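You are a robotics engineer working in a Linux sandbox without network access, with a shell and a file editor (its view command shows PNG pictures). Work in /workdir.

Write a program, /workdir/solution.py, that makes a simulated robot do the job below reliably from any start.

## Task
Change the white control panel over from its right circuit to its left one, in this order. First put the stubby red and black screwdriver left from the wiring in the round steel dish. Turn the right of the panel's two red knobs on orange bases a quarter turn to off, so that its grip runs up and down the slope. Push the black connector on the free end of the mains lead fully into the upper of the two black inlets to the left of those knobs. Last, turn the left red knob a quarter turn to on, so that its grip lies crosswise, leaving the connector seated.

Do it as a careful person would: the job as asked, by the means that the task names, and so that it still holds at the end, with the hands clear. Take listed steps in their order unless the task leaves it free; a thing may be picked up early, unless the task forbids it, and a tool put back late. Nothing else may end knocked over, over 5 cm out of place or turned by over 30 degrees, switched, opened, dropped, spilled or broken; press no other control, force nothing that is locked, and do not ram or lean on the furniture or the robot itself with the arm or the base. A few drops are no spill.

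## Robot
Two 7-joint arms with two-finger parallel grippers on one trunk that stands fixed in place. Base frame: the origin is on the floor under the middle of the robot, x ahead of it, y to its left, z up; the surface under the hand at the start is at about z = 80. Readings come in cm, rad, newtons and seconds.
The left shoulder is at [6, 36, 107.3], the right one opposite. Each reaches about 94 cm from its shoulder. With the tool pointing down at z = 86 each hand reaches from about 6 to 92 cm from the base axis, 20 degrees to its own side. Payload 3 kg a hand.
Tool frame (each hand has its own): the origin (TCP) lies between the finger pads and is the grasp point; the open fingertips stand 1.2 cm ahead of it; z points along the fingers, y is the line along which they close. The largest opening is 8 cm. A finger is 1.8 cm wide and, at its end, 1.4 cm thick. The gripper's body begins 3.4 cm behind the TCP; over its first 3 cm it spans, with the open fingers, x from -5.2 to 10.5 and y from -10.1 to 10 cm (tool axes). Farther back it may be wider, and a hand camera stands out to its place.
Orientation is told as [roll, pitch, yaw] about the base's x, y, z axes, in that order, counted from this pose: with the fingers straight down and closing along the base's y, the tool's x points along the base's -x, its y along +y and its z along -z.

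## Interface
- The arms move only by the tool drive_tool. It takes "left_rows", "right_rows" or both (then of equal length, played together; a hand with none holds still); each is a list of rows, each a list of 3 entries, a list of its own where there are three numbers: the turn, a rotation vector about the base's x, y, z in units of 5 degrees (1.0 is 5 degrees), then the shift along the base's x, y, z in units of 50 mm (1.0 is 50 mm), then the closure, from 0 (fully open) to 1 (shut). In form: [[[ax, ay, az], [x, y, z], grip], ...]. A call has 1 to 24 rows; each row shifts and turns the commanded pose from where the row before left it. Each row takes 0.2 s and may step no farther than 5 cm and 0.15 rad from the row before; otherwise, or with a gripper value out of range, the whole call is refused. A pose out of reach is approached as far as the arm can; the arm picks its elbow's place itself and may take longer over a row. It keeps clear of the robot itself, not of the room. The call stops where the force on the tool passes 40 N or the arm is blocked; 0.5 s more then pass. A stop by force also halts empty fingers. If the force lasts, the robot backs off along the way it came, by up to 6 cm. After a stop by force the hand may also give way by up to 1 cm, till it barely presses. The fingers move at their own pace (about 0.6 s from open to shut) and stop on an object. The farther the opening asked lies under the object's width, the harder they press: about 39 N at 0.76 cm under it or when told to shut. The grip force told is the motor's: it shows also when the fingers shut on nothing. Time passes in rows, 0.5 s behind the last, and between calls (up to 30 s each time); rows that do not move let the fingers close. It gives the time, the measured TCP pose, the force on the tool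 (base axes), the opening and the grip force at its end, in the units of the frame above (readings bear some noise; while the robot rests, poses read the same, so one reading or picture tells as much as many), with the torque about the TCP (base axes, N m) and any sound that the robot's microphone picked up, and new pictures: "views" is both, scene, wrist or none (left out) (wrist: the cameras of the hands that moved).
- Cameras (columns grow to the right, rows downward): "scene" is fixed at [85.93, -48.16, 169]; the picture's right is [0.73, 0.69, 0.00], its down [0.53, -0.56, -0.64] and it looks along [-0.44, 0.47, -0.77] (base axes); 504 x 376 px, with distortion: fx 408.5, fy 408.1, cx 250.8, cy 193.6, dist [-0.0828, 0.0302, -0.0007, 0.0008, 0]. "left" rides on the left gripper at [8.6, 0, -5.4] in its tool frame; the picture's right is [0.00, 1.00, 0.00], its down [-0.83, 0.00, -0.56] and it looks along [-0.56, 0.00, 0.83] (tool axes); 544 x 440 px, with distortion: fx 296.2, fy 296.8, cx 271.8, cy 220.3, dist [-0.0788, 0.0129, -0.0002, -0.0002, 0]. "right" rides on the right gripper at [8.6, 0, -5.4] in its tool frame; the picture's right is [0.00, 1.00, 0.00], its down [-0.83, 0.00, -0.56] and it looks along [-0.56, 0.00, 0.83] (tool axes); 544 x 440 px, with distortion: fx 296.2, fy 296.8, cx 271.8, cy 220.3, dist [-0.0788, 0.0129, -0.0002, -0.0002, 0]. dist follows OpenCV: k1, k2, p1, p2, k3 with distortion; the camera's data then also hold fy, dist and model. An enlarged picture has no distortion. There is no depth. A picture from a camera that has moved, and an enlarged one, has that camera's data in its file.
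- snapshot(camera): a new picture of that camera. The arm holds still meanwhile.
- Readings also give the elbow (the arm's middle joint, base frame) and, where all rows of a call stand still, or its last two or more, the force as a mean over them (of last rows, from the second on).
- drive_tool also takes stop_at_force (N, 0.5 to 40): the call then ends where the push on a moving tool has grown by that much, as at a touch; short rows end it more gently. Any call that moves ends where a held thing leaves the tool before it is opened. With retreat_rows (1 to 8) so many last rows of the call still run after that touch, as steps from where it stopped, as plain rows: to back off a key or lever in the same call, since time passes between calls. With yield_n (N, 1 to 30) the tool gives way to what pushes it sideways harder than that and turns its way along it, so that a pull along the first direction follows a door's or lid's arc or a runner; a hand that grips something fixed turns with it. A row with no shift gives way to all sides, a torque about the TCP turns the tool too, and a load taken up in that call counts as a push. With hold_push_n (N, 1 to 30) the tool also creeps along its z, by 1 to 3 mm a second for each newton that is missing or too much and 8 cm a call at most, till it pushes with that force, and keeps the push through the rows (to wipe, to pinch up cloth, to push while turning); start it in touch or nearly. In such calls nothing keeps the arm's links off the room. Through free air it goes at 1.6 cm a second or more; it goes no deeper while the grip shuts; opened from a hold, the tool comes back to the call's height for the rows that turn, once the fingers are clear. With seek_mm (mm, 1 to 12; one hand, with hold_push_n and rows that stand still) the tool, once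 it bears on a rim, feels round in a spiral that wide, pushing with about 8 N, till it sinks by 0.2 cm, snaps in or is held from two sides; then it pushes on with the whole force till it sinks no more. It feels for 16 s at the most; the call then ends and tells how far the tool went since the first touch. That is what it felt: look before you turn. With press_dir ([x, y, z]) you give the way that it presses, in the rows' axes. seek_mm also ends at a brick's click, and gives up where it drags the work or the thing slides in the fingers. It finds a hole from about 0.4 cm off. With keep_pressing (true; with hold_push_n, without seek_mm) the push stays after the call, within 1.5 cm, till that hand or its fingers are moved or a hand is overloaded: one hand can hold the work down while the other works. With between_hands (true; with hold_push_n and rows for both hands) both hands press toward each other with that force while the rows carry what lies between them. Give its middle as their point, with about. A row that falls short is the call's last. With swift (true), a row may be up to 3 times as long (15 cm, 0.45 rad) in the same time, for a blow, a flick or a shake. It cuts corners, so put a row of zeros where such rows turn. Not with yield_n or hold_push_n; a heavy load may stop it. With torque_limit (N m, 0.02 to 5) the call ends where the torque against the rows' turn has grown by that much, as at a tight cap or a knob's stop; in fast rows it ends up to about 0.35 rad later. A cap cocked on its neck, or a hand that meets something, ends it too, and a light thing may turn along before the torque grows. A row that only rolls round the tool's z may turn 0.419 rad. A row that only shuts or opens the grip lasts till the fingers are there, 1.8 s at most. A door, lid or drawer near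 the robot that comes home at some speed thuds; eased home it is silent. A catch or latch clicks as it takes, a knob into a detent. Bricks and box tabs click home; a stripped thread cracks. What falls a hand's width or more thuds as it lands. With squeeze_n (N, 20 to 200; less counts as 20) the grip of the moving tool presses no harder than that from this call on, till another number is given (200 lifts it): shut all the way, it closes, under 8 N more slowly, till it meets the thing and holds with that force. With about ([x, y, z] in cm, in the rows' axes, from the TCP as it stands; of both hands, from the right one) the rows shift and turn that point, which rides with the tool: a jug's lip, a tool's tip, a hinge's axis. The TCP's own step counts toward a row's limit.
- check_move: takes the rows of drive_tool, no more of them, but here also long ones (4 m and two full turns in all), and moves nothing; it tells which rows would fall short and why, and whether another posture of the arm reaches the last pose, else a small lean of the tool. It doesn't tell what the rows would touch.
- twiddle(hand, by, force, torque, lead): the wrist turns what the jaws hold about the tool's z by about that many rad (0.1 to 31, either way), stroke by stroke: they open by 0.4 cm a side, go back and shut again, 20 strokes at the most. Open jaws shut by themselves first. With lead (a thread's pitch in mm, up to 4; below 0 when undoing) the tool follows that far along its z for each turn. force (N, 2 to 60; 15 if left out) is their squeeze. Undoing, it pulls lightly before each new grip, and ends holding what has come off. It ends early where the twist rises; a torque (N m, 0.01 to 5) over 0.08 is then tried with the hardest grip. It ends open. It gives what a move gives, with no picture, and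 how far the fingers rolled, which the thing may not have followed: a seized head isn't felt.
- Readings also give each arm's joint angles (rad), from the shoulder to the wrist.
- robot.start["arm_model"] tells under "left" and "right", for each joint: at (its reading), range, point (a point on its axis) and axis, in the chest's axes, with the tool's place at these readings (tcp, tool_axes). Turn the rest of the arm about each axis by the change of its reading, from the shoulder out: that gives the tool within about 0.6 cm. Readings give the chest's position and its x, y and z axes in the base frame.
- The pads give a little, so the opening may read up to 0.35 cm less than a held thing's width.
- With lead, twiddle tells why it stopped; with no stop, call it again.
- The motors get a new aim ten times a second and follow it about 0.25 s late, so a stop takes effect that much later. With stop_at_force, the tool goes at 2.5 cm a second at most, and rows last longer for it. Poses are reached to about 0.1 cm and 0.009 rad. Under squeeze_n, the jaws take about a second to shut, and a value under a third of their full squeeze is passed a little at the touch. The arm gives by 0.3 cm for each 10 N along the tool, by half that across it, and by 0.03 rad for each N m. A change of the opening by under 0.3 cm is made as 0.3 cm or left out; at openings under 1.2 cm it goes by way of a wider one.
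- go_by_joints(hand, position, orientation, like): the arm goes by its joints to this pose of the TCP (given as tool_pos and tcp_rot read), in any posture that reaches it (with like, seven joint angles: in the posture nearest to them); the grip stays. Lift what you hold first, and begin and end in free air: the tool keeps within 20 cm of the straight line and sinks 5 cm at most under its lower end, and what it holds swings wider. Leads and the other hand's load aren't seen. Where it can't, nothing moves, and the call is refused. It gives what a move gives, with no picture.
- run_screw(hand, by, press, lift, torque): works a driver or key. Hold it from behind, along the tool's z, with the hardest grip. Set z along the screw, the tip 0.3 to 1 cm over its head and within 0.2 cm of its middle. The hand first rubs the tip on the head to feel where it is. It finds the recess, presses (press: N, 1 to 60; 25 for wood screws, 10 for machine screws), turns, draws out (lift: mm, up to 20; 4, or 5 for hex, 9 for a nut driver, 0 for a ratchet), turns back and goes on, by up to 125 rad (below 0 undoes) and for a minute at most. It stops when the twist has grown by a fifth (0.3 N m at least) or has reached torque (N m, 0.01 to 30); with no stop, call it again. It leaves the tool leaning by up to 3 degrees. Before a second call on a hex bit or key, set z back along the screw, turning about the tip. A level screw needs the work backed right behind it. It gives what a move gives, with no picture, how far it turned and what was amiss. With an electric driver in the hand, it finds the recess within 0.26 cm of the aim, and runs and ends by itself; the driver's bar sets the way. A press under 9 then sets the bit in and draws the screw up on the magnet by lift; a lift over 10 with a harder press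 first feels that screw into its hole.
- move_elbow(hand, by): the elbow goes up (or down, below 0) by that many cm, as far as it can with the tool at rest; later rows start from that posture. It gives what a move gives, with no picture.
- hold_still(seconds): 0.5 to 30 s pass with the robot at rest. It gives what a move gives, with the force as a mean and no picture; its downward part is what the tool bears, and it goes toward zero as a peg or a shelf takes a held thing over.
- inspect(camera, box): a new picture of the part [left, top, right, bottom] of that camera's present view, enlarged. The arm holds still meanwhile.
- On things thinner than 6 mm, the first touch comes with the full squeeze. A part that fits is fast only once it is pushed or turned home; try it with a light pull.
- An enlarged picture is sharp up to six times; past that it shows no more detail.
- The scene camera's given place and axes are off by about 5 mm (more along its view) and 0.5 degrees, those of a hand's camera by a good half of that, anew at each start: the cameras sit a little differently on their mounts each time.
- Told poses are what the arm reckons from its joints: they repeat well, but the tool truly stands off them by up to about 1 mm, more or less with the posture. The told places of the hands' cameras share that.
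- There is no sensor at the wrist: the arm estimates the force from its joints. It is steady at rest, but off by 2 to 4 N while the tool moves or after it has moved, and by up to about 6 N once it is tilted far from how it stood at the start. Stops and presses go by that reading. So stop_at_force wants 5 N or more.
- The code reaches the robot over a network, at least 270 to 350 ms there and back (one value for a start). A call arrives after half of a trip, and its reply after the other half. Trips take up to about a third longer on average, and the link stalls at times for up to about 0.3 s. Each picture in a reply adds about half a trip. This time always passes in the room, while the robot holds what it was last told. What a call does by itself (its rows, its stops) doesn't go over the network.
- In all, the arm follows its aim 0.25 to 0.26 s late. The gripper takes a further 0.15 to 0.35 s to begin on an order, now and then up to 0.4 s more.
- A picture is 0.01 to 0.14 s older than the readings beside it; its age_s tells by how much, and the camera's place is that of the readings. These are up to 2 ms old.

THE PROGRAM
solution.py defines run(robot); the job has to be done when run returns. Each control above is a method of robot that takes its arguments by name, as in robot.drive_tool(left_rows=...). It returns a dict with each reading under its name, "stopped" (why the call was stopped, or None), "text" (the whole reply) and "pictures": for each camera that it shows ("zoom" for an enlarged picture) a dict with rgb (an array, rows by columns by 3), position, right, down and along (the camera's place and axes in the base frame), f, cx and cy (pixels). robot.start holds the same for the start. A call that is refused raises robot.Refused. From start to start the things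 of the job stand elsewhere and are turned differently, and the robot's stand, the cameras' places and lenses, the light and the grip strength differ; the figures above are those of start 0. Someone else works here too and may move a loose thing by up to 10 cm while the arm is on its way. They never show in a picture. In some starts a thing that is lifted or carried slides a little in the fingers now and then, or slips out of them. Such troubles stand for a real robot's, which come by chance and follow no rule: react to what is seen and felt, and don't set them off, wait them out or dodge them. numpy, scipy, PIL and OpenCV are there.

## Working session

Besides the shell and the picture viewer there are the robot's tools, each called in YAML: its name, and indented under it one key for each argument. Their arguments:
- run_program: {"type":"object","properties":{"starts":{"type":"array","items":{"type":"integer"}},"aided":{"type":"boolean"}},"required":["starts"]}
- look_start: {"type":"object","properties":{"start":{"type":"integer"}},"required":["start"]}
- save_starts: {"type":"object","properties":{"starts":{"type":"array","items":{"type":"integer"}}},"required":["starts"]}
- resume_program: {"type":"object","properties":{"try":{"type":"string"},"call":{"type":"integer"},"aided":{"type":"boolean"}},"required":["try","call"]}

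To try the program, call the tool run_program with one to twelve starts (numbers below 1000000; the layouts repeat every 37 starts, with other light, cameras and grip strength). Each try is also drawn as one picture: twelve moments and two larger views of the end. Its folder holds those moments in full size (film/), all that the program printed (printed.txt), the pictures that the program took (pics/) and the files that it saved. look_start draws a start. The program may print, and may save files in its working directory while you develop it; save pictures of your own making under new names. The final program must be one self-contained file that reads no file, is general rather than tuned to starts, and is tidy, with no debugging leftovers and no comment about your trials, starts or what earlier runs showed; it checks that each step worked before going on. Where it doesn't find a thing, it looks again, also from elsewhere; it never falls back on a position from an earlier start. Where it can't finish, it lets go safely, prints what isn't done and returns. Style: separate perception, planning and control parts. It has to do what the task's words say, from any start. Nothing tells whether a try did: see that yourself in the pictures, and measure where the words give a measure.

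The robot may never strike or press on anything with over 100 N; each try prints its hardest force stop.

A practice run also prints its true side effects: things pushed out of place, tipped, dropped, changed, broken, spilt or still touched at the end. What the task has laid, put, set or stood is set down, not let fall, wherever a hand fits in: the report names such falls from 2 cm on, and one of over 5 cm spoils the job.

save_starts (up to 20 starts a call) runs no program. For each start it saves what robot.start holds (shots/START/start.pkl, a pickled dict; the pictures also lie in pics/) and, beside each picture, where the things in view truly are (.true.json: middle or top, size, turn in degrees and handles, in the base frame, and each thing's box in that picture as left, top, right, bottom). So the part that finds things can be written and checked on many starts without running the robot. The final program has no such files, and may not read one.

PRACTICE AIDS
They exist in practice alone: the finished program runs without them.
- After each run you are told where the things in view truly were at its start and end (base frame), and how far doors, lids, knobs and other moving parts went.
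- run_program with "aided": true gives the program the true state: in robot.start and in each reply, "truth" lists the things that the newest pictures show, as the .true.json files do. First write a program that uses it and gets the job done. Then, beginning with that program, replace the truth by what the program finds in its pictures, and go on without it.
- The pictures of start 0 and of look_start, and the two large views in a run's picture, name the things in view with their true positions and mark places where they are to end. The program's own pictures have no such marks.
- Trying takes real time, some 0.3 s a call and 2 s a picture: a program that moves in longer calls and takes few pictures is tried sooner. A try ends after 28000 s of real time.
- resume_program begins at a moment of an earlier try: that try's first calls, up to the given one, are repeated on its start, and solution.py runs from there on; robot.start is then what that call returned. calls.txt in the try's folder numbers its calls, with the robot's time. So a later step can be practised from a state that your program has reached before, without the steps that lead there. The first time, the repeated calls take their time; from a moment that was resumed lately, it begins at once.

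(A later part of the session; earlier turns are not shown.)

```bash
cd /workdir && for s in 5 16 3 14 0 30; do echo "== $s"; grep -n -i -E "snap|passed|force on the tool|slip|left the tool|Setback" runs/019_start$s/log.txt | grep -v "snapshot" | grep -v "changed by as much" | cut -c1-330; cat runs/019_start$s/printed.txt | tail -8; done
```

```text
== 5
22:[ 18  37.0] lay_in_dish drive r stop_at_force=8 [28.69  3.84 83.23] F [ 0.1  0.5 -1.1] T0.19 w 3.47 STOP stopped in row 14 (right hand): the force on the tool changed by as mu   
83:[ 75 153.9] press_home drive r stop_at_force=35 [ 79.92   4.95 102.21] F [-5.7 -3.5  2.4] T0.14 w 1.94 STOP stopped in row 3 (right hand): the force on the tool passed its limit  ['heard: snap', 'stops so far: 1, the hardest at 45 N'] ('HEARD', 'snap') 
The job is done.
calls 107 clock 215.4 real 283
== 16
14:[  9  18.5] >>> Setback: the screwdriver has moved
30:[ 25  54.6] lay_in_dish drive r stop_at_force=8 [ 48.78 -30.41  83.25] F [ 0.3 -0.6 -0.1] T0.40 w 3.51 STOP stopped in row 14 (right hand): the force on the tool changed by as mu   
89:[ 80 166.1] insert drive r stop_at_force=12 [ 89.35 -15.25 102.83] F [ 7.4  0.8 -5.7] T0.33 w 1.95 STOP stopped in row 5 (right hand): the force on the tool changed by as muc   
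91:[ 82 172.8] press_home drive r hold_push_n=30 [ 90.07 -15.14 102.21] F [-32.   -4.5   8.2] T0.59 w 1.95  ['heard: snap'] ('HEARD', 'snap') grip 44
Setback: the screwdriver has moved
The job is done.
calls 111 clock 227.2 real 326
== 3
23:[ 18  40.8] lay_in_dish drive l stop_at_force=8 [ 41.88 -24.62  83.21] F [0.5 0.  1.9] T0.11 w 3.46 STOP stopped in row 14 (left hand): the force on the tool changed by as muc   
82:[ 73 152.3] insert drive r stop_at_force=12 [ 83.75   9.86 103.46] F [-1.2  1.4 -0.7] T0.14 w 1.94 STOP stopped in row 4 (right hand): the force on the tool changed by as muc   
84:[ 75 159.6] press_home drive r hold_push_n=30 [ 84.87   9.93 102.23] F [-7.8 -3.3 -1.1] T0.27 w 1.94 STOP stopped in row 5 (right hand): the force on the tool passed its limit  ['heard: snap', 'stops so far: 1, the hardest at 42 N'] ('HEARD', 'snap') grip 39
The job is done.
calls 107 clock 220.2 real 315
== 14
22:[ 18  37.2] lay_in_dish drive r stop_at_force=8 [ 27.58 -12.64  83.24] F [ 0.5 -0.7  3.2] T0.28 w 3.49 STOP stopped in row 14 (right hand): the force on the tool changed by as mu   
82:[ 74 151.9] press_home drive r hold_push_n=30 [ 75.05  -0.12 102.15] F [-24.8  -7.6  16.4] T0.28 w 1.94  ['heard: snap'] ('HEARD', 'snap') grip 35
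The job is done.
calls 107 clock 216.3 real 302
== 0
23:[ 18  37.7] lay_in_dish drive l stop_at_force=8 [ 29.12 -35.57  83.38] F [0.1 0.7 0.8] T0.38 w 3.51 STOP stopped in row 14 (left hand): the force on the tool changed by as muc   
83:[ 74 153.8] press_home drive r stop_at_force=35 [ 74.96  -5.05 102.09] F [-4.7 -1.2  2.1] T0.18 w 1.95 STOP stopped in row 4 (right hand): the force on the tool passed its limit  ['heard: snap', 'stops so far: 1, the hardest at 45 N'] ('HEARD', 'snap') 
The job is done.
calls 107 clock 221.4 real 297
== 30
19:[ 14  31.5] lay_in_dish drive l  [ 39.76 -18.9   88.36] F [-0.3  0.4  0. ] T0.12 w 0.0 STOP stopped in row 7 (left hand): the held thing left the tool; the comman   
20:[ 14  31.5] >>> Setback: what the left hand held slipped out
42:[ 34  75.3] lay_in_dish drive l stop_at_force=8 [ 34.28 -35.39  83.27] F [-0.6 -0.6 -0.5] T0.30 w 3.12 STOP stopped in row 14 (left hand): the force on the tool changed by as muc   
101:[ 89 189.8] press_home drive r stop_at_force=35 [ 79.89  -5.02 102.21] F [-3.3 -1.5  3. ] T0.13 w 1.94 STOP stopped in row 3 (right hand): the force on the tool passed its limit  ['heard: snap', 'stops so far: 1, the hardest at 43 N'] ('HEARD', 'snap') 
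Setback: what the left hand held slipped out
The job is done.
calls 118 clock 242.5 real 306
```

```bash
cd /workdir && cat src/a_geometry.py src/b_models.py src/e_planning.py
```

```text
"""Changes the control panel over from its right circuit to its left one.

Lengths are in cm and angles in degrees, joint angles excepted. A pose is a 4 x 4 matrix, in the base frame
unless it is said otherwise. The parts are: geometry, models, perception, planning, control and the job.
"""
import itertools
from collections import namedtuple
from contextlib import suppress
from functools import cached_property

import cv2
import numpy as np
from scipy.ndimage import gaussian_filter1d, map_coordinates
from scipy.signal import fftconvolve
from scipy.spatial.transform import Rotation

HANDS = ("left", "right")
SIDE = {"left": 1, "right": -1}
OTHER = {"left": "right", "right": "left"}


class Setback(Exception):
    """A step did not come off; it may be tried again."""


# ---------------------------------------------------------------------------------------------------------------
# Geometry
# ---------------------------------------------------------------------------------------------------------------

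X, Y, Z = np.eye(3)


def unit(vector):
    vector = np.asarray(vector, float)
    return vector / np.linalg.norm(vector, axis=-1, keepdims=True)


def make_pose(position, axes=np.eye(3)):
    """The pose, or the stack of poses, with this origin and these axes as columns."""
    position, axes = np.asarray(position, float), np.asarray(axes, float)
    pose = np.zeros(np.broadcast_shapes(position.shape[:-1], axes.shape[:-2]) + (4, 4))
    pose[..., :3, :3], pose[..., :3, 3], pose[..., 3, 3] = axes, position, 1.0
    return pose


def shift(x=0.0, y=0.0, z=0.0):
    return make_pose(np.stack(np.broadcast_arrays(x, y, z), axis=-1))


def turn(axis, degrees):
    vectors = np.multiply.outer(np.radians(degrees), axis)
    return make_pose(np.zeros(3), Rotation.from_rotvec(vectors).as_matrix())


def nudge(steps):
    """The pose, or poses, of a shift (first three numbers) and a rotation vector in degrees (last three)."""
    steps = np.asarray(steps, float)
    return make_pose(steps[..., :3], Rotation.from_rotvec(steps[..., 3:], degrees=True).as_matrix())


def facing(position, z, y):
    """The pose whose z axis is z and whose y axis is as near to y as that allows."""
    z = unit(z)
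    x = unit(np.cross(y, z))
    return make_pose(position, np.column_stack([x, np.cross(z, x), z]))


def origin(pose):
    return pose[..., :3, 3]


def inverse(pose):
    return np.linalg.inv(pose)


def apply(pose, points):
    """Points (M x 3) moved by one pose (M x 3) or by a stack of poses (... x M x 3)."""
    return np.asarray(points) @ np.swapaxes(pose[..., :3, :3], -1, -2) + pose[..., None, :3, 3]


def rotation_between(start, end):
    """The rotation vector (rad, base axes) that takes the axes of start to those of end."""
    change = end[..., :3, :3] @ np.swapaxes(start[..., :3, :3], -1, -2)
    return Rotation.from_matrix(change.reshape(-1, 3, 3)).as_rotvec().reshape(change.shape[:-1])


def gap(first, second):
    """The distance and the angle between two poses."""
    return (np.linalg.norm(origin(first) - origin(second), axis=-1),
            np.degrees(np.linalg.norm(rotation_between(first, second), axis=-1)))


def blend(start, end, share):
    """The pose that share of the way along the straight move from start to end."""
    axes = Rotation.from_rotvec(share * rotation_between(start, end)).as_matrix() @ start[..., :3, :3]
    return make_pose(origin(start) + share * (origin(end) - origin(start)), axes)


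def grid(*values):
    return np.array(list(itertools.product(*values)), float)


def circle(radius, count=32):
    angles = np.linspace(0, 2 * np.pi, count, endpoint=False)
    return radius * np.column_stack([np.cos(angles), np.sin(angles)])


def prism(section, *stations):
    """The corners of a section in y and z, repeated at each of the given x."""
    return np.array([(x, y, z) for x in stations for y, z in section], float)


def cone(*stations):
    """The corners of a solid of revolution about x, from pairs of x and radius."""
    return np.vstack([prism(circle(radius, 16), x) for x, radius in stations])

# ---------------------------------------------------------------------------------------------------------------
# Models. A model maps a tone to the convex solids (given by their corners) that show it. Marks are groups of
# points at which a tone is expected; they serve for the first, rough search.
# ---------------------------------------------------------------------------------------------------------------

TABLE = 80.0
FULL_OPENING = 8.0
CAMERA = facing((8.6, 0, -5.4), z=(-0.563, 0, 0.8264), y=(-0.8264, 0, -0.563))


def mirrored(*corners):
    """A section that is symmetric about both of its axes, from its corners in one quadrant."""
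    return np.array([(a * y, b * z) for y, z in corners for a in (1, -1) for b in (1, -1)])


def both_fingers(solids, opening):
    """Solids of one finger, with y counted from its pad's face, placed on both sides of the tool frame."""
    return [(corners + (0, opening / 2, 0)) * (1, side, 1) for corners in solids for side in (1, -1)]


def pad_model(opening):
    """The black finger pads as the hand's own camera sees them, in that camera's frame."""
    profile = ((0.9, -0.6), (0.9, 0.87), (0.44, 1.2))
    near_side = np.array([(x, y, z) for x, z in profile for y in (0, 0.9)])
    face = np.array([(sign * x, 0, z) for x, z in profile for sign in (1, -1)])
    heel = grid((-0.9, 0.9), (0, 0.83), (-0.6,))
    return {"dark": [apply(inverse(CAMERA), solid) for solid in both_fingers([near_side, face, heel], opening)]}


def finger_solids(opening):
    tip = grid((-0.9, 0.9), (0, 1.45), (-0.6, 1.1))
    shank = np.vstack([grid((-0.9, 0.9), (0.8, 1.5), (-0.6,)), grid((-1.1, 1.1), (1.0, 3.0), (-3.7, -2.4))])
    return both_fingers([tip, shank], opening)


HAND_SOLIDS = [grid((-2.1, 2.1), (-10.1, 10.1), (-10.7, -3.7)), grid((-5.2, -2), (-1.6, 1.6), (-8.4, -4.8)),
               grid((2, 11), (-1.3, 1.3), (-9.4, -5.1)), grid((-4.4, 4.4), (-4.4, 4.4), (-25, -10.7))]

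# The panel's frame is level, with x away from the operator and its origin in the mouth of the upper inlet.
# The frames on its face have x into the panel, y to the left and z up the slope.
FACE = turn(Y, 46)
MOUTH_HEIGHT = TABLE + 20.35
KNOBS = {"left": FACE @ shift(0, -9.37, -1.77), "right": FACE @ shift(0, -17.63, -1.77)}
KNOB_OFF, KNOB_ON = 0.0, 90.0
BAR_TOP = -3.3
SEAT = FACE @ shift(-1.65)
PLUG_TRAVEL = 1.6
FLANGE = mirrored((2.49, 0.31), (1.38, 1.21))
KNOB_BASE = mirrored((3.24, 3.09), (3.09, 3.24))
PANEL = {
    "dark": [apply(FACE @ shift(z=z), prism(FLANGE, 0, 0.2)) for z in (0, -4)],
    "warm": [apply(knob, solid) for knob in KNOBS.values()
             for solid in (prism(KNOB_BASE, -0.4, -1.09), prism(circle(3.2), -1.09, -2.82))],
    "red": [apply(knob, prism(circle(2.92), -2.95)) for knob in KNOBS.values()],
    "cold": [apply(FACE, prism(grid((4.75, 11.73), (-12.68, -5.71)), 0.2))],
}
PANEL_MARKS = [*(("red", apply(knob, prism(circle(1.6, 6), -2.95))) for knob in KNOBS.values()),
               *(("orange", apply(knob, prism(mirrored((2.8, 2.8)), -1.09))) for knob in KNOBS.values()),
               ("black", apply(FACE, prism(grid((-1, 1), (0, -4)), 0))),
               ("pale", apply(FACE, prism(grid((4, 6), (-2, 0)), 0.2)))]

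# The screwdriver's x runs toward its tip.
SCREWDRIVER_HEIGHT = TABLE + 1.65
HANDLE = shift(-2.7)
SCREWDRIVER = {"vivid": [cone((-4.7, 0.5), (-4.45, 1.2), (-3.9, 1.72), (-2.0, 1.68), (-0.6, 1.22)),
                         cone((-0.6, 1.22), (0.1, 1.35), (0.5, 1.0))],
               "dark": [cone((3.2, 0.26), (4.3, 0.26), (4.65, 0.08))]}
SCREWDRIVER_MARKS = [("red", grid((0,), (-0.5, 0, 0.5), (1.2,))),
                     ("black", grid((-3.3, -2.4, -1.5), (-0.7, 0, 0.7), (1.5,))),
                     ("black", np.vstack([grid((-2.4,), (0,), (1.5,)), grid((3.4, 4.1), (0,), (0,))])),
                     ("not black", np.vstack([grid((-3.5, -2, -0.5), (-3, 3), (0,)), grid((3,), (-1.2, 1.2), (0,))]))]

# The dish's origin is on the table under its middle.
DISH_RADIUS, DISH_DEPTH, FLOOR_RADIUS, DISH_FLOOR = 7.42, 4.35, 6.3, 1.38

# The connector's x runs toward its nose and its z toward the nose's chamfered side; its origin is in its body.
BODY_WIDTH, BODY_HEIGHT, NOSE_WIDTH, NOSE_HEIGHT, NOSE_TIP = 2.74, 1.95, 2.28, 1.5, 3.25
BODY = np.vstack([prism(mirrored((1.37, 0.82), (1.22, 0.97)), -1.27, 1.4), prism(mirrored((1.22, 0.82)), -1.42, 1.55)])
NOSE = prism([(side * y, z) for side in (1, -1) for y, z in ((1.14, -0.75), (1.14, 0.37), (0.76, 0.75))], 1.55, NOSE_TIP)
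BOOT = cone((-1.42, 0.77), (-3.25, 0.48))
CONNECTOR = {"dark": [BODY, NOSE, BOOT]}
CONNECTOR_CORNERS = np.vstack(CONNECTOR["dark"])
PLUGGED_CONNECTOR = {"dark": [BODY, BOOT]}
CONNECTOR_MARKS = [("black", grid((-1, 0, 1), (-0.7, 0, 0.7), (0,))),
                   ("black", grid((2, 2.7), (-0.5, 0.5), (0,))),
                   ("black", grid((-2, -2.7, -3.4), (0,), (0,))),
                   ("not black", np.vstack([grid((-1, 1, 3), (-2.6, 2.6), (0,)), grid((-3.4,), (-1.5, 1.5), (0,)),
                                            grid((4.6,), (-1, 1), (0,))]))]

# The three slots in the nose's face show which way up the connector is.
SLOTTED_CONNECTOR = {**CONNECTOR, "hollow": [prism(mirrored((0.175, 0.275)) + middle, NOSE_TIP)
                                             for middle in ((-0.7, -0.21), (0.7, -0.21), (0, 0.23))]}

# ---------------------------------------------------------------------------------------------------------------
# Planning: kinematics and clearance. A path is a list of tool poses, joined by straight moves.
# ---------------------------------------------------------------------------------------------------------------

Route = namedtuple("Route", "hand path postures merit")

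DOWN = turn(Y, 180)
HAND_BALLS = np.array([(0, 0, -7, 4.6), (0, 7.5, -7, 3.8), (0, -7.5, -7, 3.8), (9, 0, -6.8, 2.5), (0, 0, -14, 5)])
FINGER_BALLS = np.array([(0, 3.5, -1, 2.5), (0, -3.5, -1, 2.5)])
ARM_BALL = 7.0
PANEL_FRONT, CONTROLS_PROUD = -16.0, 3.0


class Arm:
    """The kinematics of one arm. Postures come in stacks, with seven joint angles in each row."""

    def __init__(self, start, hand):
        model = start["arm_model"][hand]
        chest = make_pose(start["chest position"], np.transpose(start["chest axes"]))
        self.measured = np.array(model["at"])
        self.points = apply(chest, model["point"])
        self.axes = unit(np.array(model["axis"]) @ chest[:3, :3].T)
        self.tool = chest @ facing(model["tcp"], z=model["tool_axes"][2], y=model["tool_axes"][1])
        low, high = np.transpose(model["range"])
        # The planner keeps the elbow high and bent, where the robot's own choice of posture will keep it too.
        self.low = np.maximum(low, (-1.9, -4, -1.3, 0.5, -4, -4, -4))
        self.high = np.minimum(high, (1.9, 4, 1.3, 4, 4, 4, 4))

    def chain(self, postures):
        """The tool's poses, a point on each joint's axis and those axes."""
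        frames, points, axes = np.eye(4), [], []
        for point, axis, angles in zip(self.points, self.axes, np.degrees(postures - self.measured).T):
            frames = frames @ (make_pose(point) @ turn(axis, angles) @ make_pose(-point))
            points.append(frames[:, :3, :3] @ point + origin(frames))
            axes.append(frames[:, :3, :3] @ axis)
        return frames @ self.tool, np.stack(points, axis=1), np.stack(axes, axis=1)

    def solve(self, goals, postures, rounds, centring):
        """Postures that reach the goals, found from the given ones, and whether each of them does."""
        for remaining in range(rounds, 0, -1):
            tools, points, axes = self.chain(postures)
            error = np.hstack([(origin(goals) - origin(tools)) / 30, rotation_between(tools, goals)])
            size = np.linalg.norm(error, axis=1, keepdims=True)
            jacobian = np.concatenate([np.cross(axes, origin(tools)[:, None] - points) / 30, axes], axis=2)
            off_centre = (2 * postures - self.low - self.high) / (self.high - self.low)
            drift = -centring * off_centre ** 5 * (remaining > 3)
            wanted = error * 0.4 / np.maximum(size, 0.4) - np.einsum("nji,nj->ni", jacobian, drift)
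            pull = np.linalg.solve(np.swapaxes(jacobian, 1, 2) @ jacobian + 2e-3 * np.eye(6), wanted[..., None])
            postures = np.clip(postures + drift + (jacobian @ pull)[..., 0], self.low, self.high)
        return postures, size[:, 0] < 0.01

    def margin(self, postures):
        return np.minimum(postures - self.low, self.high - postures).min(axis=1)

    def balls(self, postures, on_tool=HAND_BALLS):
        """The middles and radii of balls that stand for the hand, the wrist and the forearm."""
        tools, points, _ = self.chain(postures)
        elbow, wrist = points[:, 3], points[:, 5]
        links = [points[:, 6], apply(tools, [(0, 0, -26)])[:, 0],
                 *(wrist + share * (elbow - wrist) for share in (0, 0.25, 0.5, 0.75, 1))]
        return (np.concatenate([apply(tools, on_tool[:, :3]), np.stack(links, axis=1)], axis=1),
                np.append(on_tool[:, 3], np.full(len(links), ARM_BALL)))


def between(first, second):
    """The least distance between two sets of balls, for each posture."""
    (middles, radii), (others, other_radii) = first, second
    distances = np.linalg.norm(middles[:, :, None] - others[:, None], axis=-1) - radii[:, None] - other_radii
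    return distances.min(axis=(1, 2))


class Planner:
    """Finds the postures in which an arm can follow a path, clear of the table, the panel and the other arm."""

    def __init__(self, start):
        self.arms = {hand: Arm(start, hand) for hand in HANDS}
        self.panel = None
        self.rest_pose = {hand: shift(34, SIDE[hand] * 57, TABLE + 44) @ DOWN for hand in HANDS}
        self.rest = {hand: arm.solve(self.rest_pose[hand][None], arm.measured[None], 40, 0.3)[0][0]
                     for hand, arm in self.arms.items()}

    def room(self, balls):
        """The least distance of the balls from the table and from the panel's slope, for each posture."""
        middles, radii = balls
        distances = middles[..., 2] - TABLE
        if self.panel is not None:
            to_front = PANEL_FRONT - apply(inverse(self.panel), middles)[..., 0]
            to_slope = -CONTROLS_PROUD - apply(inverse(self.panel @ FACE), middles)[..., 0]
            distances = np.minimum(distances, np.maximum(to_front, to_slope))
        return (distances - radii).min(axis=1)

    def swing_clearance(self, hand, postures, goal):
        """The least clearance of the hand's arm as it goes by its joints from its present posture to the goal."""
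        on_tool, other = np.vstack([HAND_BALLS, FINGER_BALLS]), OTHER[hand]
        balls = self.arms[hand].balls(np.linspace(postures[hand], goal, 25), on_tool)
        return min(self.room(balls).min(), between(balls, self.arms[other].balls(postures[other][None], on_tool)).min())

    def routes(self, hand, paths, posture, anew=True):
        """The best route along each path; its merit is -inf where the arm cannot follow the path.

        anew lets the arm enter a path in any posture; otherwise it goes on from the given one.
        """
        arm, paths = self.arms[hand], np.array(paths)
        seeds = [posture]
        if anew:
            seeds += [(*self.rest[hand][:4], roll, 1.2, spin) for roll, spin in grid((-1.5, 0, 1.5), (-2.8, -0.8, 1.2))]
        stations = np.swapaxes(np.repeat(paths, len(seeds), axis=0), 0, 1)
        postures, able = arm.solve(stations[0], np.tile(seeds, (len(paths), 1)), 40, 0.3 * anew)
        margin, room, passed = arm.margin(postures), self.room(arm.balls(postures)), [postures]
        resting = self.arms[OTHER[hand]].balls(self.rest[OTHER[hand]][None])
        for start, end in itertools.pairwise(stations):
            distance, angle = gap(start, end)
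            for share in np.linspace(0, 1, int(max(distance.max() / 8, angle.max() / 20)) + 2)[1:]:
                postures, reached = arm.solve(blend(start, end, share), postures, 6, 0.05)
                balls = arm.balls(postures)
                able &= reached & (between(balls, resting) > 3)
                margin, room = np.minimum(margin, arm.margin(postures)), np.minimum(room, self.room(balls))
            passed.append(postures)
        merits = np.minimum(margin, 0.6) + 0.05 * np.minimum(room, 3) - 0.02 * np.abs(passed[0] - posture).sum(axis=1)
        merits = np.where(able & (margin > 0.03) & (room > -1), merits, -np.inf)
        rows = merits.reshape(len(paths), -1).argmax(axis=1) + len(seeds) * np.arange(len(paths))
        return [Route(hand, path, np.array(passed)[:, row], merits[row]) for path, row in zip(paths, rows)]

    def apart(self, waiting, coming):
        """The least distance from an arm at its route's end to the other arm as it comes in for a hand-over."""
        return between(self.arms[waiting.hand].balls(waiting.postures[-1:]),
                       self.arms[coming.hand].balls(coming.postures[:3])).min()


def best_route(routes, purpose):
    route = max(routes, key=lambda route: route.merit)
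    if route.merit == -np.inf:
        raise Setback(f"no arm can {purpose}")
    return route
```

```bash
cd /workdir && cat src/c_vision.py src/d_finders.py; cat dev/tail.py
```

```text
# ---------------------------------------------------------------------------------------------------------------
# Perception: pictures and model fitting
# ---------------------------------------------------------------------------------------------------------------

Outline = namedtuple("Outline", "points normals tones")
Fit = namedtuple("Fit", "pose support edges")


def ramp(values, low, high):
    return np.clip((values - low) / (high - low), 0.0, 1.0)


class View:
    """A picture, the pose of its camera (x right, y down, z along) and the solids that may hide things in it."""

    def __init__(self, picture, camera, obstacles=()):
        self.picture, self.camera, self.obstacles = picture, camera, obstacles
        self.rgb = np.asarray(picture["rgb"], np.float32)
        self.shape = self.rgb.shape[:2]
        self.focal = np.array([picture["f"], picture.get("fy", picture["f"])])
        self.centre = np.array([picture["cx"], picture["cy"]])
        self.distortion = np.array(picture.get("dist", np.zeros(5)), float)

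    def without(self, solids):
        """The same view, with the parts that these solids cover left out."""
        return View(self.picture, self.camera, [*self.obstacles, *solids])

    def project(self, points):
        """The pixels of base-frame points; those outside the lens's field land far off the picture."""
        local = (points - origin(self.camera)) @ self.camera[:3, :3]
        x, y = np.moveaxis(np.clip(local[..., :2] / np.maximum(local[..., 2:], 1e-3), -20, 20), -1, 0)
        k1, k2, p1, p2, k3 = self.distortion
        r2 = np.minimum(x * x + y * y, 2.5)
        radial = 1 + r2 * (k1 + r2 * (k2 + r2 * k3))
        bent = np.stack([x * radial + 2 * p1 * x * y + p2 * (r2 + 2 * x * x),
                         y * radial + 2 * p2 * x * y + p1 * (r2 + 2 * y * y)], axis=-1)
        return bent * self.focal + self.centre

    def on_level(self, pixels, height):
        """Where the rays through these pixels meet a level plane; rays that miss it are left out."""
        flat = ((np.asarray(pixels, float) - self.centre) / self.focal).reshape(-1, 1, 2)
        flat = cv2.undistortPoints(flat, np.eye(3), self.distortion).reshape(-1, 2)
        rays = np.column_stack([flat, np.ones(len(flat))]) @ self.camera[:3, :3].T
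        rays = rays[rays[:, 2] < -0.1]
        return origin(self.camera) + rays * (height - self.camera[2, 3]) / rays[:, 2:]

    def pixels_per_cm(self, point):
        return self.focal[0] / np.linalg.norm(point - origin(self.camera))

    def cover(self, solids):
        """The mask of convex solids, each given by its corners in the base frame."""
        mask = np.zeros(self.shape, np.uint8)
        for corners in solids:
            ahead = corners[(corners - origin(self.camera)) @ self.camera[:3, 2] > 0.5]
            if len(ahead) >= 3:
                cv2.fillConvexPoly(mask, cv2.convexHull(np.round(self.project(ahead)).astype(np.int32)), 1)
        return mask

    @cached_property
    def clear(self):
        """The mask of what no obstacle hides."""
        return 1 - cv2.dilate(self.cover(self.obstacles), np.ones((5, 5), np.uint8))

    @cached_property
    def tones(self):
        """Maps of how dark and how coloured each pixel is, free of the camera's exposure and colour cast."""
        rgb = cv2.GaussianBlur(self.rgb, (0, 0), 0.7)
        samples = rgb[::3, ::3].reshape(-1, 3)
        weakest = samples.min(axis=1)
        rgb = rgb / (np.median(samples[weakest >= np.percentile(weakest, 70)], axis=0) + 1.0)
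        red, green, blue = np.moveaxis(rgb, -1, 0)
        redness = (red - green) / (red + green + 0.1)
        yellowness = ramp((green - blue) / (green + blue + 0.1), 0.15, 0.35)
        warmth = (red - blue) / (red + blue + 0.1)
        black = (1 - ramp(rgb.max(axis=-1), 0.4, 0.62)) * self.clear
        return {"dark": 1 - rgb.max(axis=-1),
                "hollow": -0.4 * np.log(rgb.max(axis=-1) + 0.08),
                "vivid": 1 - rgb.min(axis=-1),
                "warm": warmth,
                "cold": -2 * warmth * ramp(blue, 0.4, 0.7),
                "red": ramp(redness, 0.12, 0.3) * (1 - yellowness),
                "orange": ramp(warmth, 0.25, 0.45) * yellowness,
                "pale": ramp(rgb.min(axis=-1), 0.35, 0.55),
                "black": black,
                "not black": 1 - black}

    def read(self, image, pixels):
        """The image's values at the nearest pixels; zero off the picture."""
        columns, rows = np.moveaxis(np.round(pixels).astype(int), -1, 0)
        inside = (columns >= 0) & (columns < self.shape[1]) & (rows >= 0) & (rows < self.shape[0])
        return image[np.where(inside, rows, 0), np.where(inside, columns, 0)] * inside

    def outline(self, model, pose, spacing=4.0):
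        """The visible outline of a model: points in the model's frame, outward picture normals and tones."""
        points, normals, tones = [], [], []
        for tone, solids in model.items():
            union = self.cover([apply(pose, corners) for corners in solids])
            for corners in solids:
                pixels = self.project(apply(pose, corners))
                ring = cv2.convexHull(pixels.astype(np.float32), returnPoints=False).ravel()
                ring = np.append(ring, ring[0])
                sides = np.diff(pixels[ring], axis=0)
                way = np.append(0, np.cumsum(np.linalg.norm(sides, axis=1)))
                stops = np.arange(spacing / 2, min(way[-1], 4000), spacing)
                along = unit(sides[np.searchsorted(way, stops) - 1])
                rim = np.column_stack([np.interp(stops, way, values) for values in corners[ring].T])
                outward = along[:, ::-1] * (1, -1)
                beyond = self.project(apply(pose, rim)) + 2.5 * outward
                seen = (self.read(self.clear, beyond) > 0) & (self.read(union, beyond) == 0)
                points.append(rim[seen])
                normals.append(outward[seen])
                tones += [tone] * seen.sum()
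        return Outline(np.vstack(points), np.vstack(normals), np.array(tones))

    def edges(self, outline, pixels, reach):
        """How far out along each normal the outline's tone falls off, and how sharply it does."""
        offsets = np.arange(-reach - 3, reach + 3.1, 0.5)
        probes = pixels[:, None] + offsets[:, None] * outline.normals[:, None]
        profiles = np.zeros(probes.shape[:2])
        for tone in set(outline.tones):
            rows = outline.tones == tone
            profiles[rows] = map_coordinates(self.tones[tone], probes[rows].T[::-1], order=1, mode="nearest").T
        falls = -gaussian_filter1d(profiles, 2.0, axis=1, order=1) * 2 * self.read(self.clear, probes)
        peaks = (falls[:, 1:-1] >= falls[:, :-2]) & (falls[:, 1:-1] > falls[:, 2:])
        nearness = np.exp(-0.5 * (offsets[1:-1] / reach) ** 2) * (np.abs(offsets[1:-1]) <= reach)
        merit = falls[:, 1:-1] * peaks * nearness
        best, rows = merit.argmax(axis=1) + 1, np.arange(len(pixels))
        before, peak, after = (falls[rows, best + step] for step in (-1, 0, 1))
        fraction = np.clip(0.5 * (before - after) / np.minimum(before - 2 * peak + after, -1e-9), -1, 1)
        return offsets[best] + 0.5 * fraction, peak * (merit.max(axis=1) > 0)


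def fit_outline(views, model, pose, spread, reach, slack=0.03):
    """Moves a model until its outline lies on the edges in the views.

    spread tells how far the pose may be off along and about each of the model's axes; edges are sought within
    reach (cm) at first. slack (cm) is how well the model matches the thing. The support is the share of the
    visible outline that ends up on an edge.
    """
    spread, steps, start = np.asarray(spread, float), np.zeros(6), pose
    support = edges = 0
    for narrowing in (1.0, 1.0, 0.7, 0.5, 0.35, 0.25, 0.15, 0.1):
        slopes, misses, weights, hits = [np.diag(1 / spread)], [-steps / spread], [np.ones(6)], [[]]
        for view in views:
            outline = view.outline(model, pose)
            if not len(outline.points):
                continue
            scale = view.pixels_per_cm(apply(pose, outline.points).mean(axis=0))
            window = np.ceil(np.clip(max(reach * narrowing, 3 * slack) * scale, 3, 40))
            pixels = view.project(apply(pose, outline.points))
            offsets, sharpness = view.edges(outline, pixels, window)
            moved = view.project(apply(start @ nudge(steps + 0.01 * np.eye(6)), outline.points))
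            noise = max(0.7, slack * scale)
            slopes.append(np.einsum("kmi,mi->mk", moved - pixels, outline.normals) / 0.01 / noise)
            misses.append(offsets / noise)
            weights.append(0.2 * ramp(sharpness, 0.01, 0.05) / (1 + (offsets / max(noise, window / 3)) ** 2) ** 2)
            hits.append((sharpness > 0.015) & (np.abs(offsets) < 2 * noise))
        slope, miss, weight, hit = (np.concatenate(part) for part in (slopes, misses, weights, hits))
        steps = steps + np.linalg.solve(slope.T * weight @ slope, slope.T * weight @ miss)
        pose, support, edges = start @ nudge(steps), hit.sum() / max(len(hit), 1), len(hit)
    return Fit(pose, support, edges)


def contrast(view, model, pose, poses, band):
    """How far the tones just inside the outline exceed those just outside it (1 at most), at each of the poses.

    The outline is the one seen at pose, so the poses should be turned much like it.
    """
    outline = view.outline(model, pose, spacing=6.0)
    if not len(outline.points):
        return np.zeros(len(poses))
    pixels = view.project(apply(poses, outline.points))
    step = band * view.pixels_per_cm(apply(pose, outline.points).mean(axis=0)) * outline.normals
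    total = np.zeros(len(poses))
    for tone in set(outline.tones):
        rows = outline.tones == tone
        inner, outer = pixels[:, rows] - step[rows], pixels[:, rows] + step[rows]
        excess = view.read(view.tones[tone], inner) - view.read(view.tones[tone], outer)
        total += (np.clip(excess / 0.3, -1, 1) * view.read(view.clear, inner) * view.read(view.clear, outer)).sum(axis=1)
    return total / len(outline.points)


def fit_near(view, model, pose, spread):
    """Fits a model that may be off by twice the spread: first roughly, over a grid, then by its outline."""
    ranges = [np.linspace(-2, 2, 9) * size if size > least else (0,) for size, least in zip(spread, [0.2] * 3 + [2] * 3)]
    guesses = pose @ nudge(grid(*ranges))
    guess = guesses[contrast(view, model, pose, guesses, 0.25).argmax()]
    return max((fit_outline([view], model, start, spread, 0.4) for start in (guess, pose)), key=lambda fit: fit.support)


def leaders(poses, scores, count):
    """The best few poses that differ clearly from each other."""
    poses, chosen = poses[np.argsort(-scores)[:3000]], []
    while len(poses) and len(chosen) < count:
        chosen.append(poses[0])
        distance, angle = gap(poses, poses[0])
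        poses = poses[(distance > 2) | (angle > 15)]
    return chosen


def scan(view, marks, height, headings, least, region):
    """The likeliest level poses of a thing at that height; its first mark tells where to try it."""
    tone, points = marks[0]
    anchor = points.mean(axis=0)
    rows, columns = np.nonzero(view.tones[tone] > 0.6)
    if not len(rows):
        return []
    spots = view.on_level(np.column_stack([columns, rows]), height + anchor[2])
    spots = np.unique(np.round(spots[region(spots), :2] / 0.5), axis=0) * 0.5
    spots = shift(*spots.T, height + anchor[2])
    around = view.project(apply(spots, np.column_stack([circle(4.5, 12), np.zeros(12)])))
    spots = spots[(view.read(view.tones[tone], around) > 0.6).mean(axis=1) < 0.4]
    poses = (spots[:, None] @ turn(Z, headings) @ shift(*-anchor)).reshape(-1, 4, 4)
    scores = np.ones(len(poses))
    for tone, points in marks:
        scores = scores * view.read(view.tones[tone], view.project(apply(poses, points))).mean(axis=1)
        poses, scores = poses[scores > least], scores[scores > least]
    return leaders(poses, scores, 8)


def best_fit(fits, least_support, least_edges=15):
    """The pose of the best supported fit, or None where none is good enough."""
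    fits = [fit for fit in fits if fit.support >= least_support and fit.edges >= least_edges]
    return max(fits, key=lambda fit: fit.support).pose if fits else None


# ---------------------------------------------------------------------------------------------------------------
# Perception: the things of the job. Each function returns None where it does not see its thing.
# ---------------------------------------------------------------------------------------------------------------

ALL_HEADINGS = np.arange(0, 360, 10)


def within(pose, radius):
    """A region: tells which points lie no farther than that from the pose, seen from above."""
    return lambda points: np.linalg.norm(points[:, :2] - origin(pose)[:2], axis=1) < radius


def before(panel):
    """The region of the table between the robot and the panel."""
    return lambda points: (points[:, 0] > 15) & (apply(inverse(panel), points)[:, 0] < -12)


def find_mount(pictures):
    """The true pose of a hand's camera in the tool frame, from the pads of the fully open fingers."""
    views, model, level = [View(picture, np.eye(4)) for picture in pictures], pad_model(FULL_OPENING), np.eye(4)
    offsets = np.arange(-0.8, 0.81, 0.1)
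    guesses = make_pose(grid(offsets, offsets, offsets[::2]))
    guess = guesses[sum(contrast(view, model, level, guesses, 0.12) for view in views).argmax()]
    pads = best_fit([fit_outline(views, model, guess, [0.3] * 6, 0.2)], 0.55)
    return None if pads is None else CAMERA @ inverse(pads)


def find_panel(view, expected=()):
    """The panel, wherever it is in the view or near one of the expected poses."""
    guesses = scan(view, PANEL_MARKS, MOUTH_HEIGHT, np.arange(-45, 46, 5), 0.05, within(shift(60, 0), 70))[:3]
    spread = (1, 1, 0.4, 0.05, 0.05, 3)
    return best_fit([fit_outline([view], PANEL, guess, spread, 0.8) for guess in (*expected, *guesses)], 0.6, 60)


def refine_panel(view, panel):
    return best_fit([fit_outline([view], PANEL, panel, (0.2, 0.2, 0.2, 0.05, 0.05, 0.3), 0.25)], 0.55, 60)


def knob_angle(view, knob):
    """How far a knob's grip is turned clockwise from running up the slope, by the run of its edges."""
    steps = np.arange(-2.2, 2.21, 0.05)
    y, z = np.meshgrid(steps, steps, indexing="ij")
    pixels = view.project(apply(knob, np.stack([np.full(y.shape, BAR_TOP), y, z], axis=-1)))
    inside = (np.hypot(y, z) < 1.5) & (view.read(view.clear, pixels) > 0)
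    patch = cv2.GaussianBlur(cv2.remap(view.rgb, pixels.astype(np.float32), None, cv2.INTER_LINEAR), (0, 0), 1.5)
    across, along = np.gradient(np.sqrt(patch.sum(axis=-1)))
    doubled = ((across + 1j * along)[inside]) ** 2
    if inside.sum() < 1500 or abs(doubled.sum()) < 0.6 * np.abs(doubled).sum():
        return None
    return (np.degrees(np.angle(doubled.sum())) / 2 + 45) % 180 - 45


def find_screwdriver(view, region):
    guesses = scan(view, SCREWDRIVER_MARKS, SCREWDRIVER_HEIGHT, ALL_HEADINGS, 0.1, region)
    spread = (0.5, 0.5, 0.1, 0.1, 1, 10)
    return best_fit([fit_outline([view], SCREWDRIVER, guess, spread, 0.8, 0.06) for guess in guesses], 0.65)


def ring_scores(view, spots, cell, radius):
    """How sharply a level ring of edges stands out around each spot of a grid; zero where too little of it shows."""
    pixels = view.project(spots)
    image = map_coordinates(view.tones["hollow"], np.moveaxis(pixels, -1, 0)[::-1], order=1, mode="nearest")
    clear = cv2.erode(view.read(view.clear, pixels), np.ones((5, 5), np.uint8)).astype(float)
    along_x, along_y = np.gradient(cv2.GaussianBlur(image, (0, 0), 0.6))
    slopes = (along_x + 1j * along_y) * clear
    span = np.arange(-45, 46) * cell
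    around = span[:, None] + 1j * span
    narrow, wide = (np.exp(-0.5 * ((np.abs(around) - radius) / width) ** 2) for width in (0.15, 0.7))
    ring = (narrow / narrow.sum() - wide / wide.sum()) * np.exp(-2j * np.angle(around))
    scores = fftconvolve(slopes ** 2 / (np.abs(slopes) ** 2 + 0.025 ** 2), ring, "same").real
    shown = fftconvolve(clear, narrow / narrow.sum(), "same")
    return np.maximum(scores, 0) / np.maximum(shown, 0.6) * (shown > 0.55)


def find_dish(view, region):
    """The dish, from the rings of its rim and of its floor's edge."""
    cell, size = 0.2, 451
    span = (np.arange(size) - size // 2) * cell
    spots = origin(view.camera) * (1, 1, 0) + grid(span, span, (TABLE,))
    rim, floor = (ring_scores(view, (spots + height * Z).reshape(size, size, 3), cell, radius) for radius, height in
                  ((DISH_RADIUS, DISH_DEPTH), (FLOOR_RADIUS, DISH_FLOOR)))
    scores = np.sqrt(rim * floor).ravel() * region(spots)
    return make_pose(spots[scores.argmax()]) if scores.max() > 0.14 else None


def screwdriver_is_in(view, dish):
    """Whether the screwdriver's red parts show inside the dish's rim."""
    steps = np.arange(-DISH_RADIUS, DISH_RADIUS, 0.1)
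    points = grid(steps, steps, (DISH_DEPTH,))
    points = points[np.hypot(points[:, 0], points[:, 1]) < DISH_RADIUS - 0.3]
    return 0.01 * (view.read(view.tones["red"], view.project(apply(dish, points))) > 0.8).sum() > 0.7


def lying_ways(level):
    """The four poses in which the connector can lie at a level pose's place and heading."""
    x, y = level[:2, 3]
    return [shift(x, y, TABLE + (BODY_WIDTH if roll % 180 else BODY_HEIGHT) / 2) @ make_pose((0, 0, 0), level[:3, :3])
            @ turn(X, roll) for roll in (0, 90, 180, 270)]


def find_connector(view, region):
    """The connector's place and heading on the table, as a level pose."""
    guesses = scan(view, CONNECTOR_MARKS, TABLE + 1.1, ALL_HEADINGS, 0.5, region)
    return best_fit([fit_near(view, CONNECTOR, guess, (0.5, 0.5, 0.2, 1, 1, 6)) for guess in guesses], 0.7)


def find_lying_connector(view, level):
    """The connector's whole pose near a level one, from a close view of its nose."""
    spreads = [(0.5, 0.5, 0.15, 1, 1.5, 5), (0.5, 0.15, 0.5, 1, 5, 1.5)] * 2
    return best_fit([fit_near(view, SLOTTED_CONNECTOR, way, spread) for way, spread in zip(lying_ways(level), spreads)], 0.6)


def find_held_connector(view, expected, tool):
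    """The connector's pose between the pads of a tool, in which it may have slid or pivoted."""
    if abs(tool[:3, 1] @ expected[:3, 1]) > 0.7:
        spread = (0.5, 0.15, 0.5, 1, 10, 1)
    else:
        spread = (0.5, 0.5, 0.15, 1, 1, 10)
    return best_fit([fit_near(view, CONNECTOR, expected, spread)], 0.6)


def find_plugged_connector(view, panel):
    """The connector's pose in the upper inlet, however far in it is."""
    view = view.without([apply(panel, flange) for flange in PANEL["dark"]])
    guesses = panel @ SEAT @ shift(-np.arange(0, PLUG_TRAVEL, 0.4))
    spread = (0.4, 0.05, 0.05, 0.5, 2, 1)
    return best_fit([fit_outline([view], PLUGGED_CONNECTOR, guess, spread, 0.3) for guess in guesses], 0.55)


FINDERS = {"screwdriver": find_screwdriver, "dish": find_dish, "connector": find_connector}


# ======== development wrapper (not part of the final program) ========
import pickle, sys, time, traceback
np.set_printoptions(suppress=True, linewidth=200, precision=2)
_LOG = open('log.txt', 'w'); _N = [0]; _TRUTH = {}; _CLOCK = [0]
def _log(*a):
    print(f'[{_N[0]:3} {_CLOCK[0]:5.1f}]', *a, file=_LOG, flush=True)
_print = print
def print(*a, **k):
    _print(*a, **k)
    if 'file' not in k: _log('>>>', *a)
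def _head(P): return np.degrees(np.arctan2(P[1, 0], P[0, 0]))
def _short(v):
    if isinstance(v, np.ndarray) and v.shape == (4, 4):
        return f'{origin(v)} h{_head(v):.1f} p{-np.degrees(np.arcsin(v[2,0])):.1f} top{v[:3,2]}'
    return f'{v:.2f}' if isinstance(v, float) else str(v)[:80]
_call = Body.call
def _logged_call(self, control, **arguments):
    _N[0] += 1
    who = sys._getframe(1)
    while who and not isinstance(who.f_locals.get('self'), Job): who = who.f_back
    try:
        reply = _call(self, control, **arguments)
    except Setback:
        _N[0] -= 1; raise
    _CLOCK[0] = reply.get('clock', _CLOCK[0])
    t = reply.get('truth'); t = t.get('things') if isinstance(t, dict) else t
    if t and reply.get('pictures'):
        for x in t: _TRUTH[x['name']] = (_N[0], {k: v for k, v in x.items() if k in ('centre', 'yaw', 'tilt', 'now')})
    if control in ('drive_tool', 'go_by_joints'):
        h = arguments.get('hand') or ('left' if 'left_rows' in arguments else 'right')
        opts = ' '.join(f'{k}={v}' for k, v in arguments.items() if k in ('stop_at_force', 'hold_push_n', 'seek_mm', 'torque_limit'))
        extra = [l for l in reply['text'].split('\n') if not l.startswith(('left', 'right', 'chest', 'clock', 'stopped'))]
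        _log(who.f_code.co_name if who else '', control[:5], h[0], opts, np.array(reply[h + '_tool_pos']), 'F', np.array(reply[h + '_ft_force']),
             'T%.2f' % np.linalg.norm(reply[h + '_ft_torque']), 'w', reply[h + '_width'], 'STOP ' + reply['stopped'][:70] if reply['stopped'] else '', str(extra)[:200] if extra else '', ('HEARD', reply['heard']) if 'heard' in reply else '', 'grip %.0f' % reply[h + '_grasp_force'] if 'hold_push_n' in arguments else '')
    return reply
Body.call = _logged_call
_SUP = []
_best_fit = best_fit
def best_fit(fits, *a):
    _SUP.append([(round(float(f.support), 2), f.edges) for f in sorted(fits, key=lambda f: -f.support)[:2]]); return _best_fit(fits, *a)
_KEYS = {'screwdriver': 'stubby screwdriver', 'dish': 'steel parts dish', 'connector': 'mains lead connector', 'panel': 'upper power inlet'}
def _watch(name):
    inner = globals()[name]
    def outer(*a):
        _SUP.clear(); out = inner(*a); truth = ''
        for k, v in _KEYS.items():
            if k in name and _TRUTH.get(v, (-1,))[0] == _N[0]:
                truth = str(_TRUTH[v][1])
                if isinstance(out, np.ndarray): truth += f" err {origin(out @ FACE @ shift(1.05) if k == 'panel' else out) - _TRUTH[v][1]['centre']}"
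        if 'plugged' in name and out is not None: truth += f' standoff {-(inverse(a[1] @ SEAT) @ out)[0, 3]:.2f}'
        _log('   ', name, _short(out), _SUP, truth)
        if isinstance(a[0], View):
            v = a[0]; pic = dict(rgb=v.rgb.astype(np.uint8), f=v.focal[0], fy=v.focal[1], cx=v.centre[0], cy=v.centre[1], dist=v.distortion)
            pickle.dump(dict(picture=pic, camera=v.camera, obstacles=v.obstacles, args=[x for x in a[1:] if not callable(x)], out=out, truth=dict(_TRUTH)), open(f'v{_N[0]:03}_{name}.pkl', 'wb'))
        return out
    globals()[name] = outer
for _name in WATCHED: _watch(_name)
FINDERS = {"screwdriver": find_screwdriver, "dish": find_dish, "connector": find_connector}
_run = run
def run(robot):
    t0 = time.time()
    try: _run(robot)
    except Exception: _log(traceback.format_exc()); raise
    _print('calls', _N[0], 'clock', _CLOCK[0], 'real %.0f' % (time.time() - t0))
```

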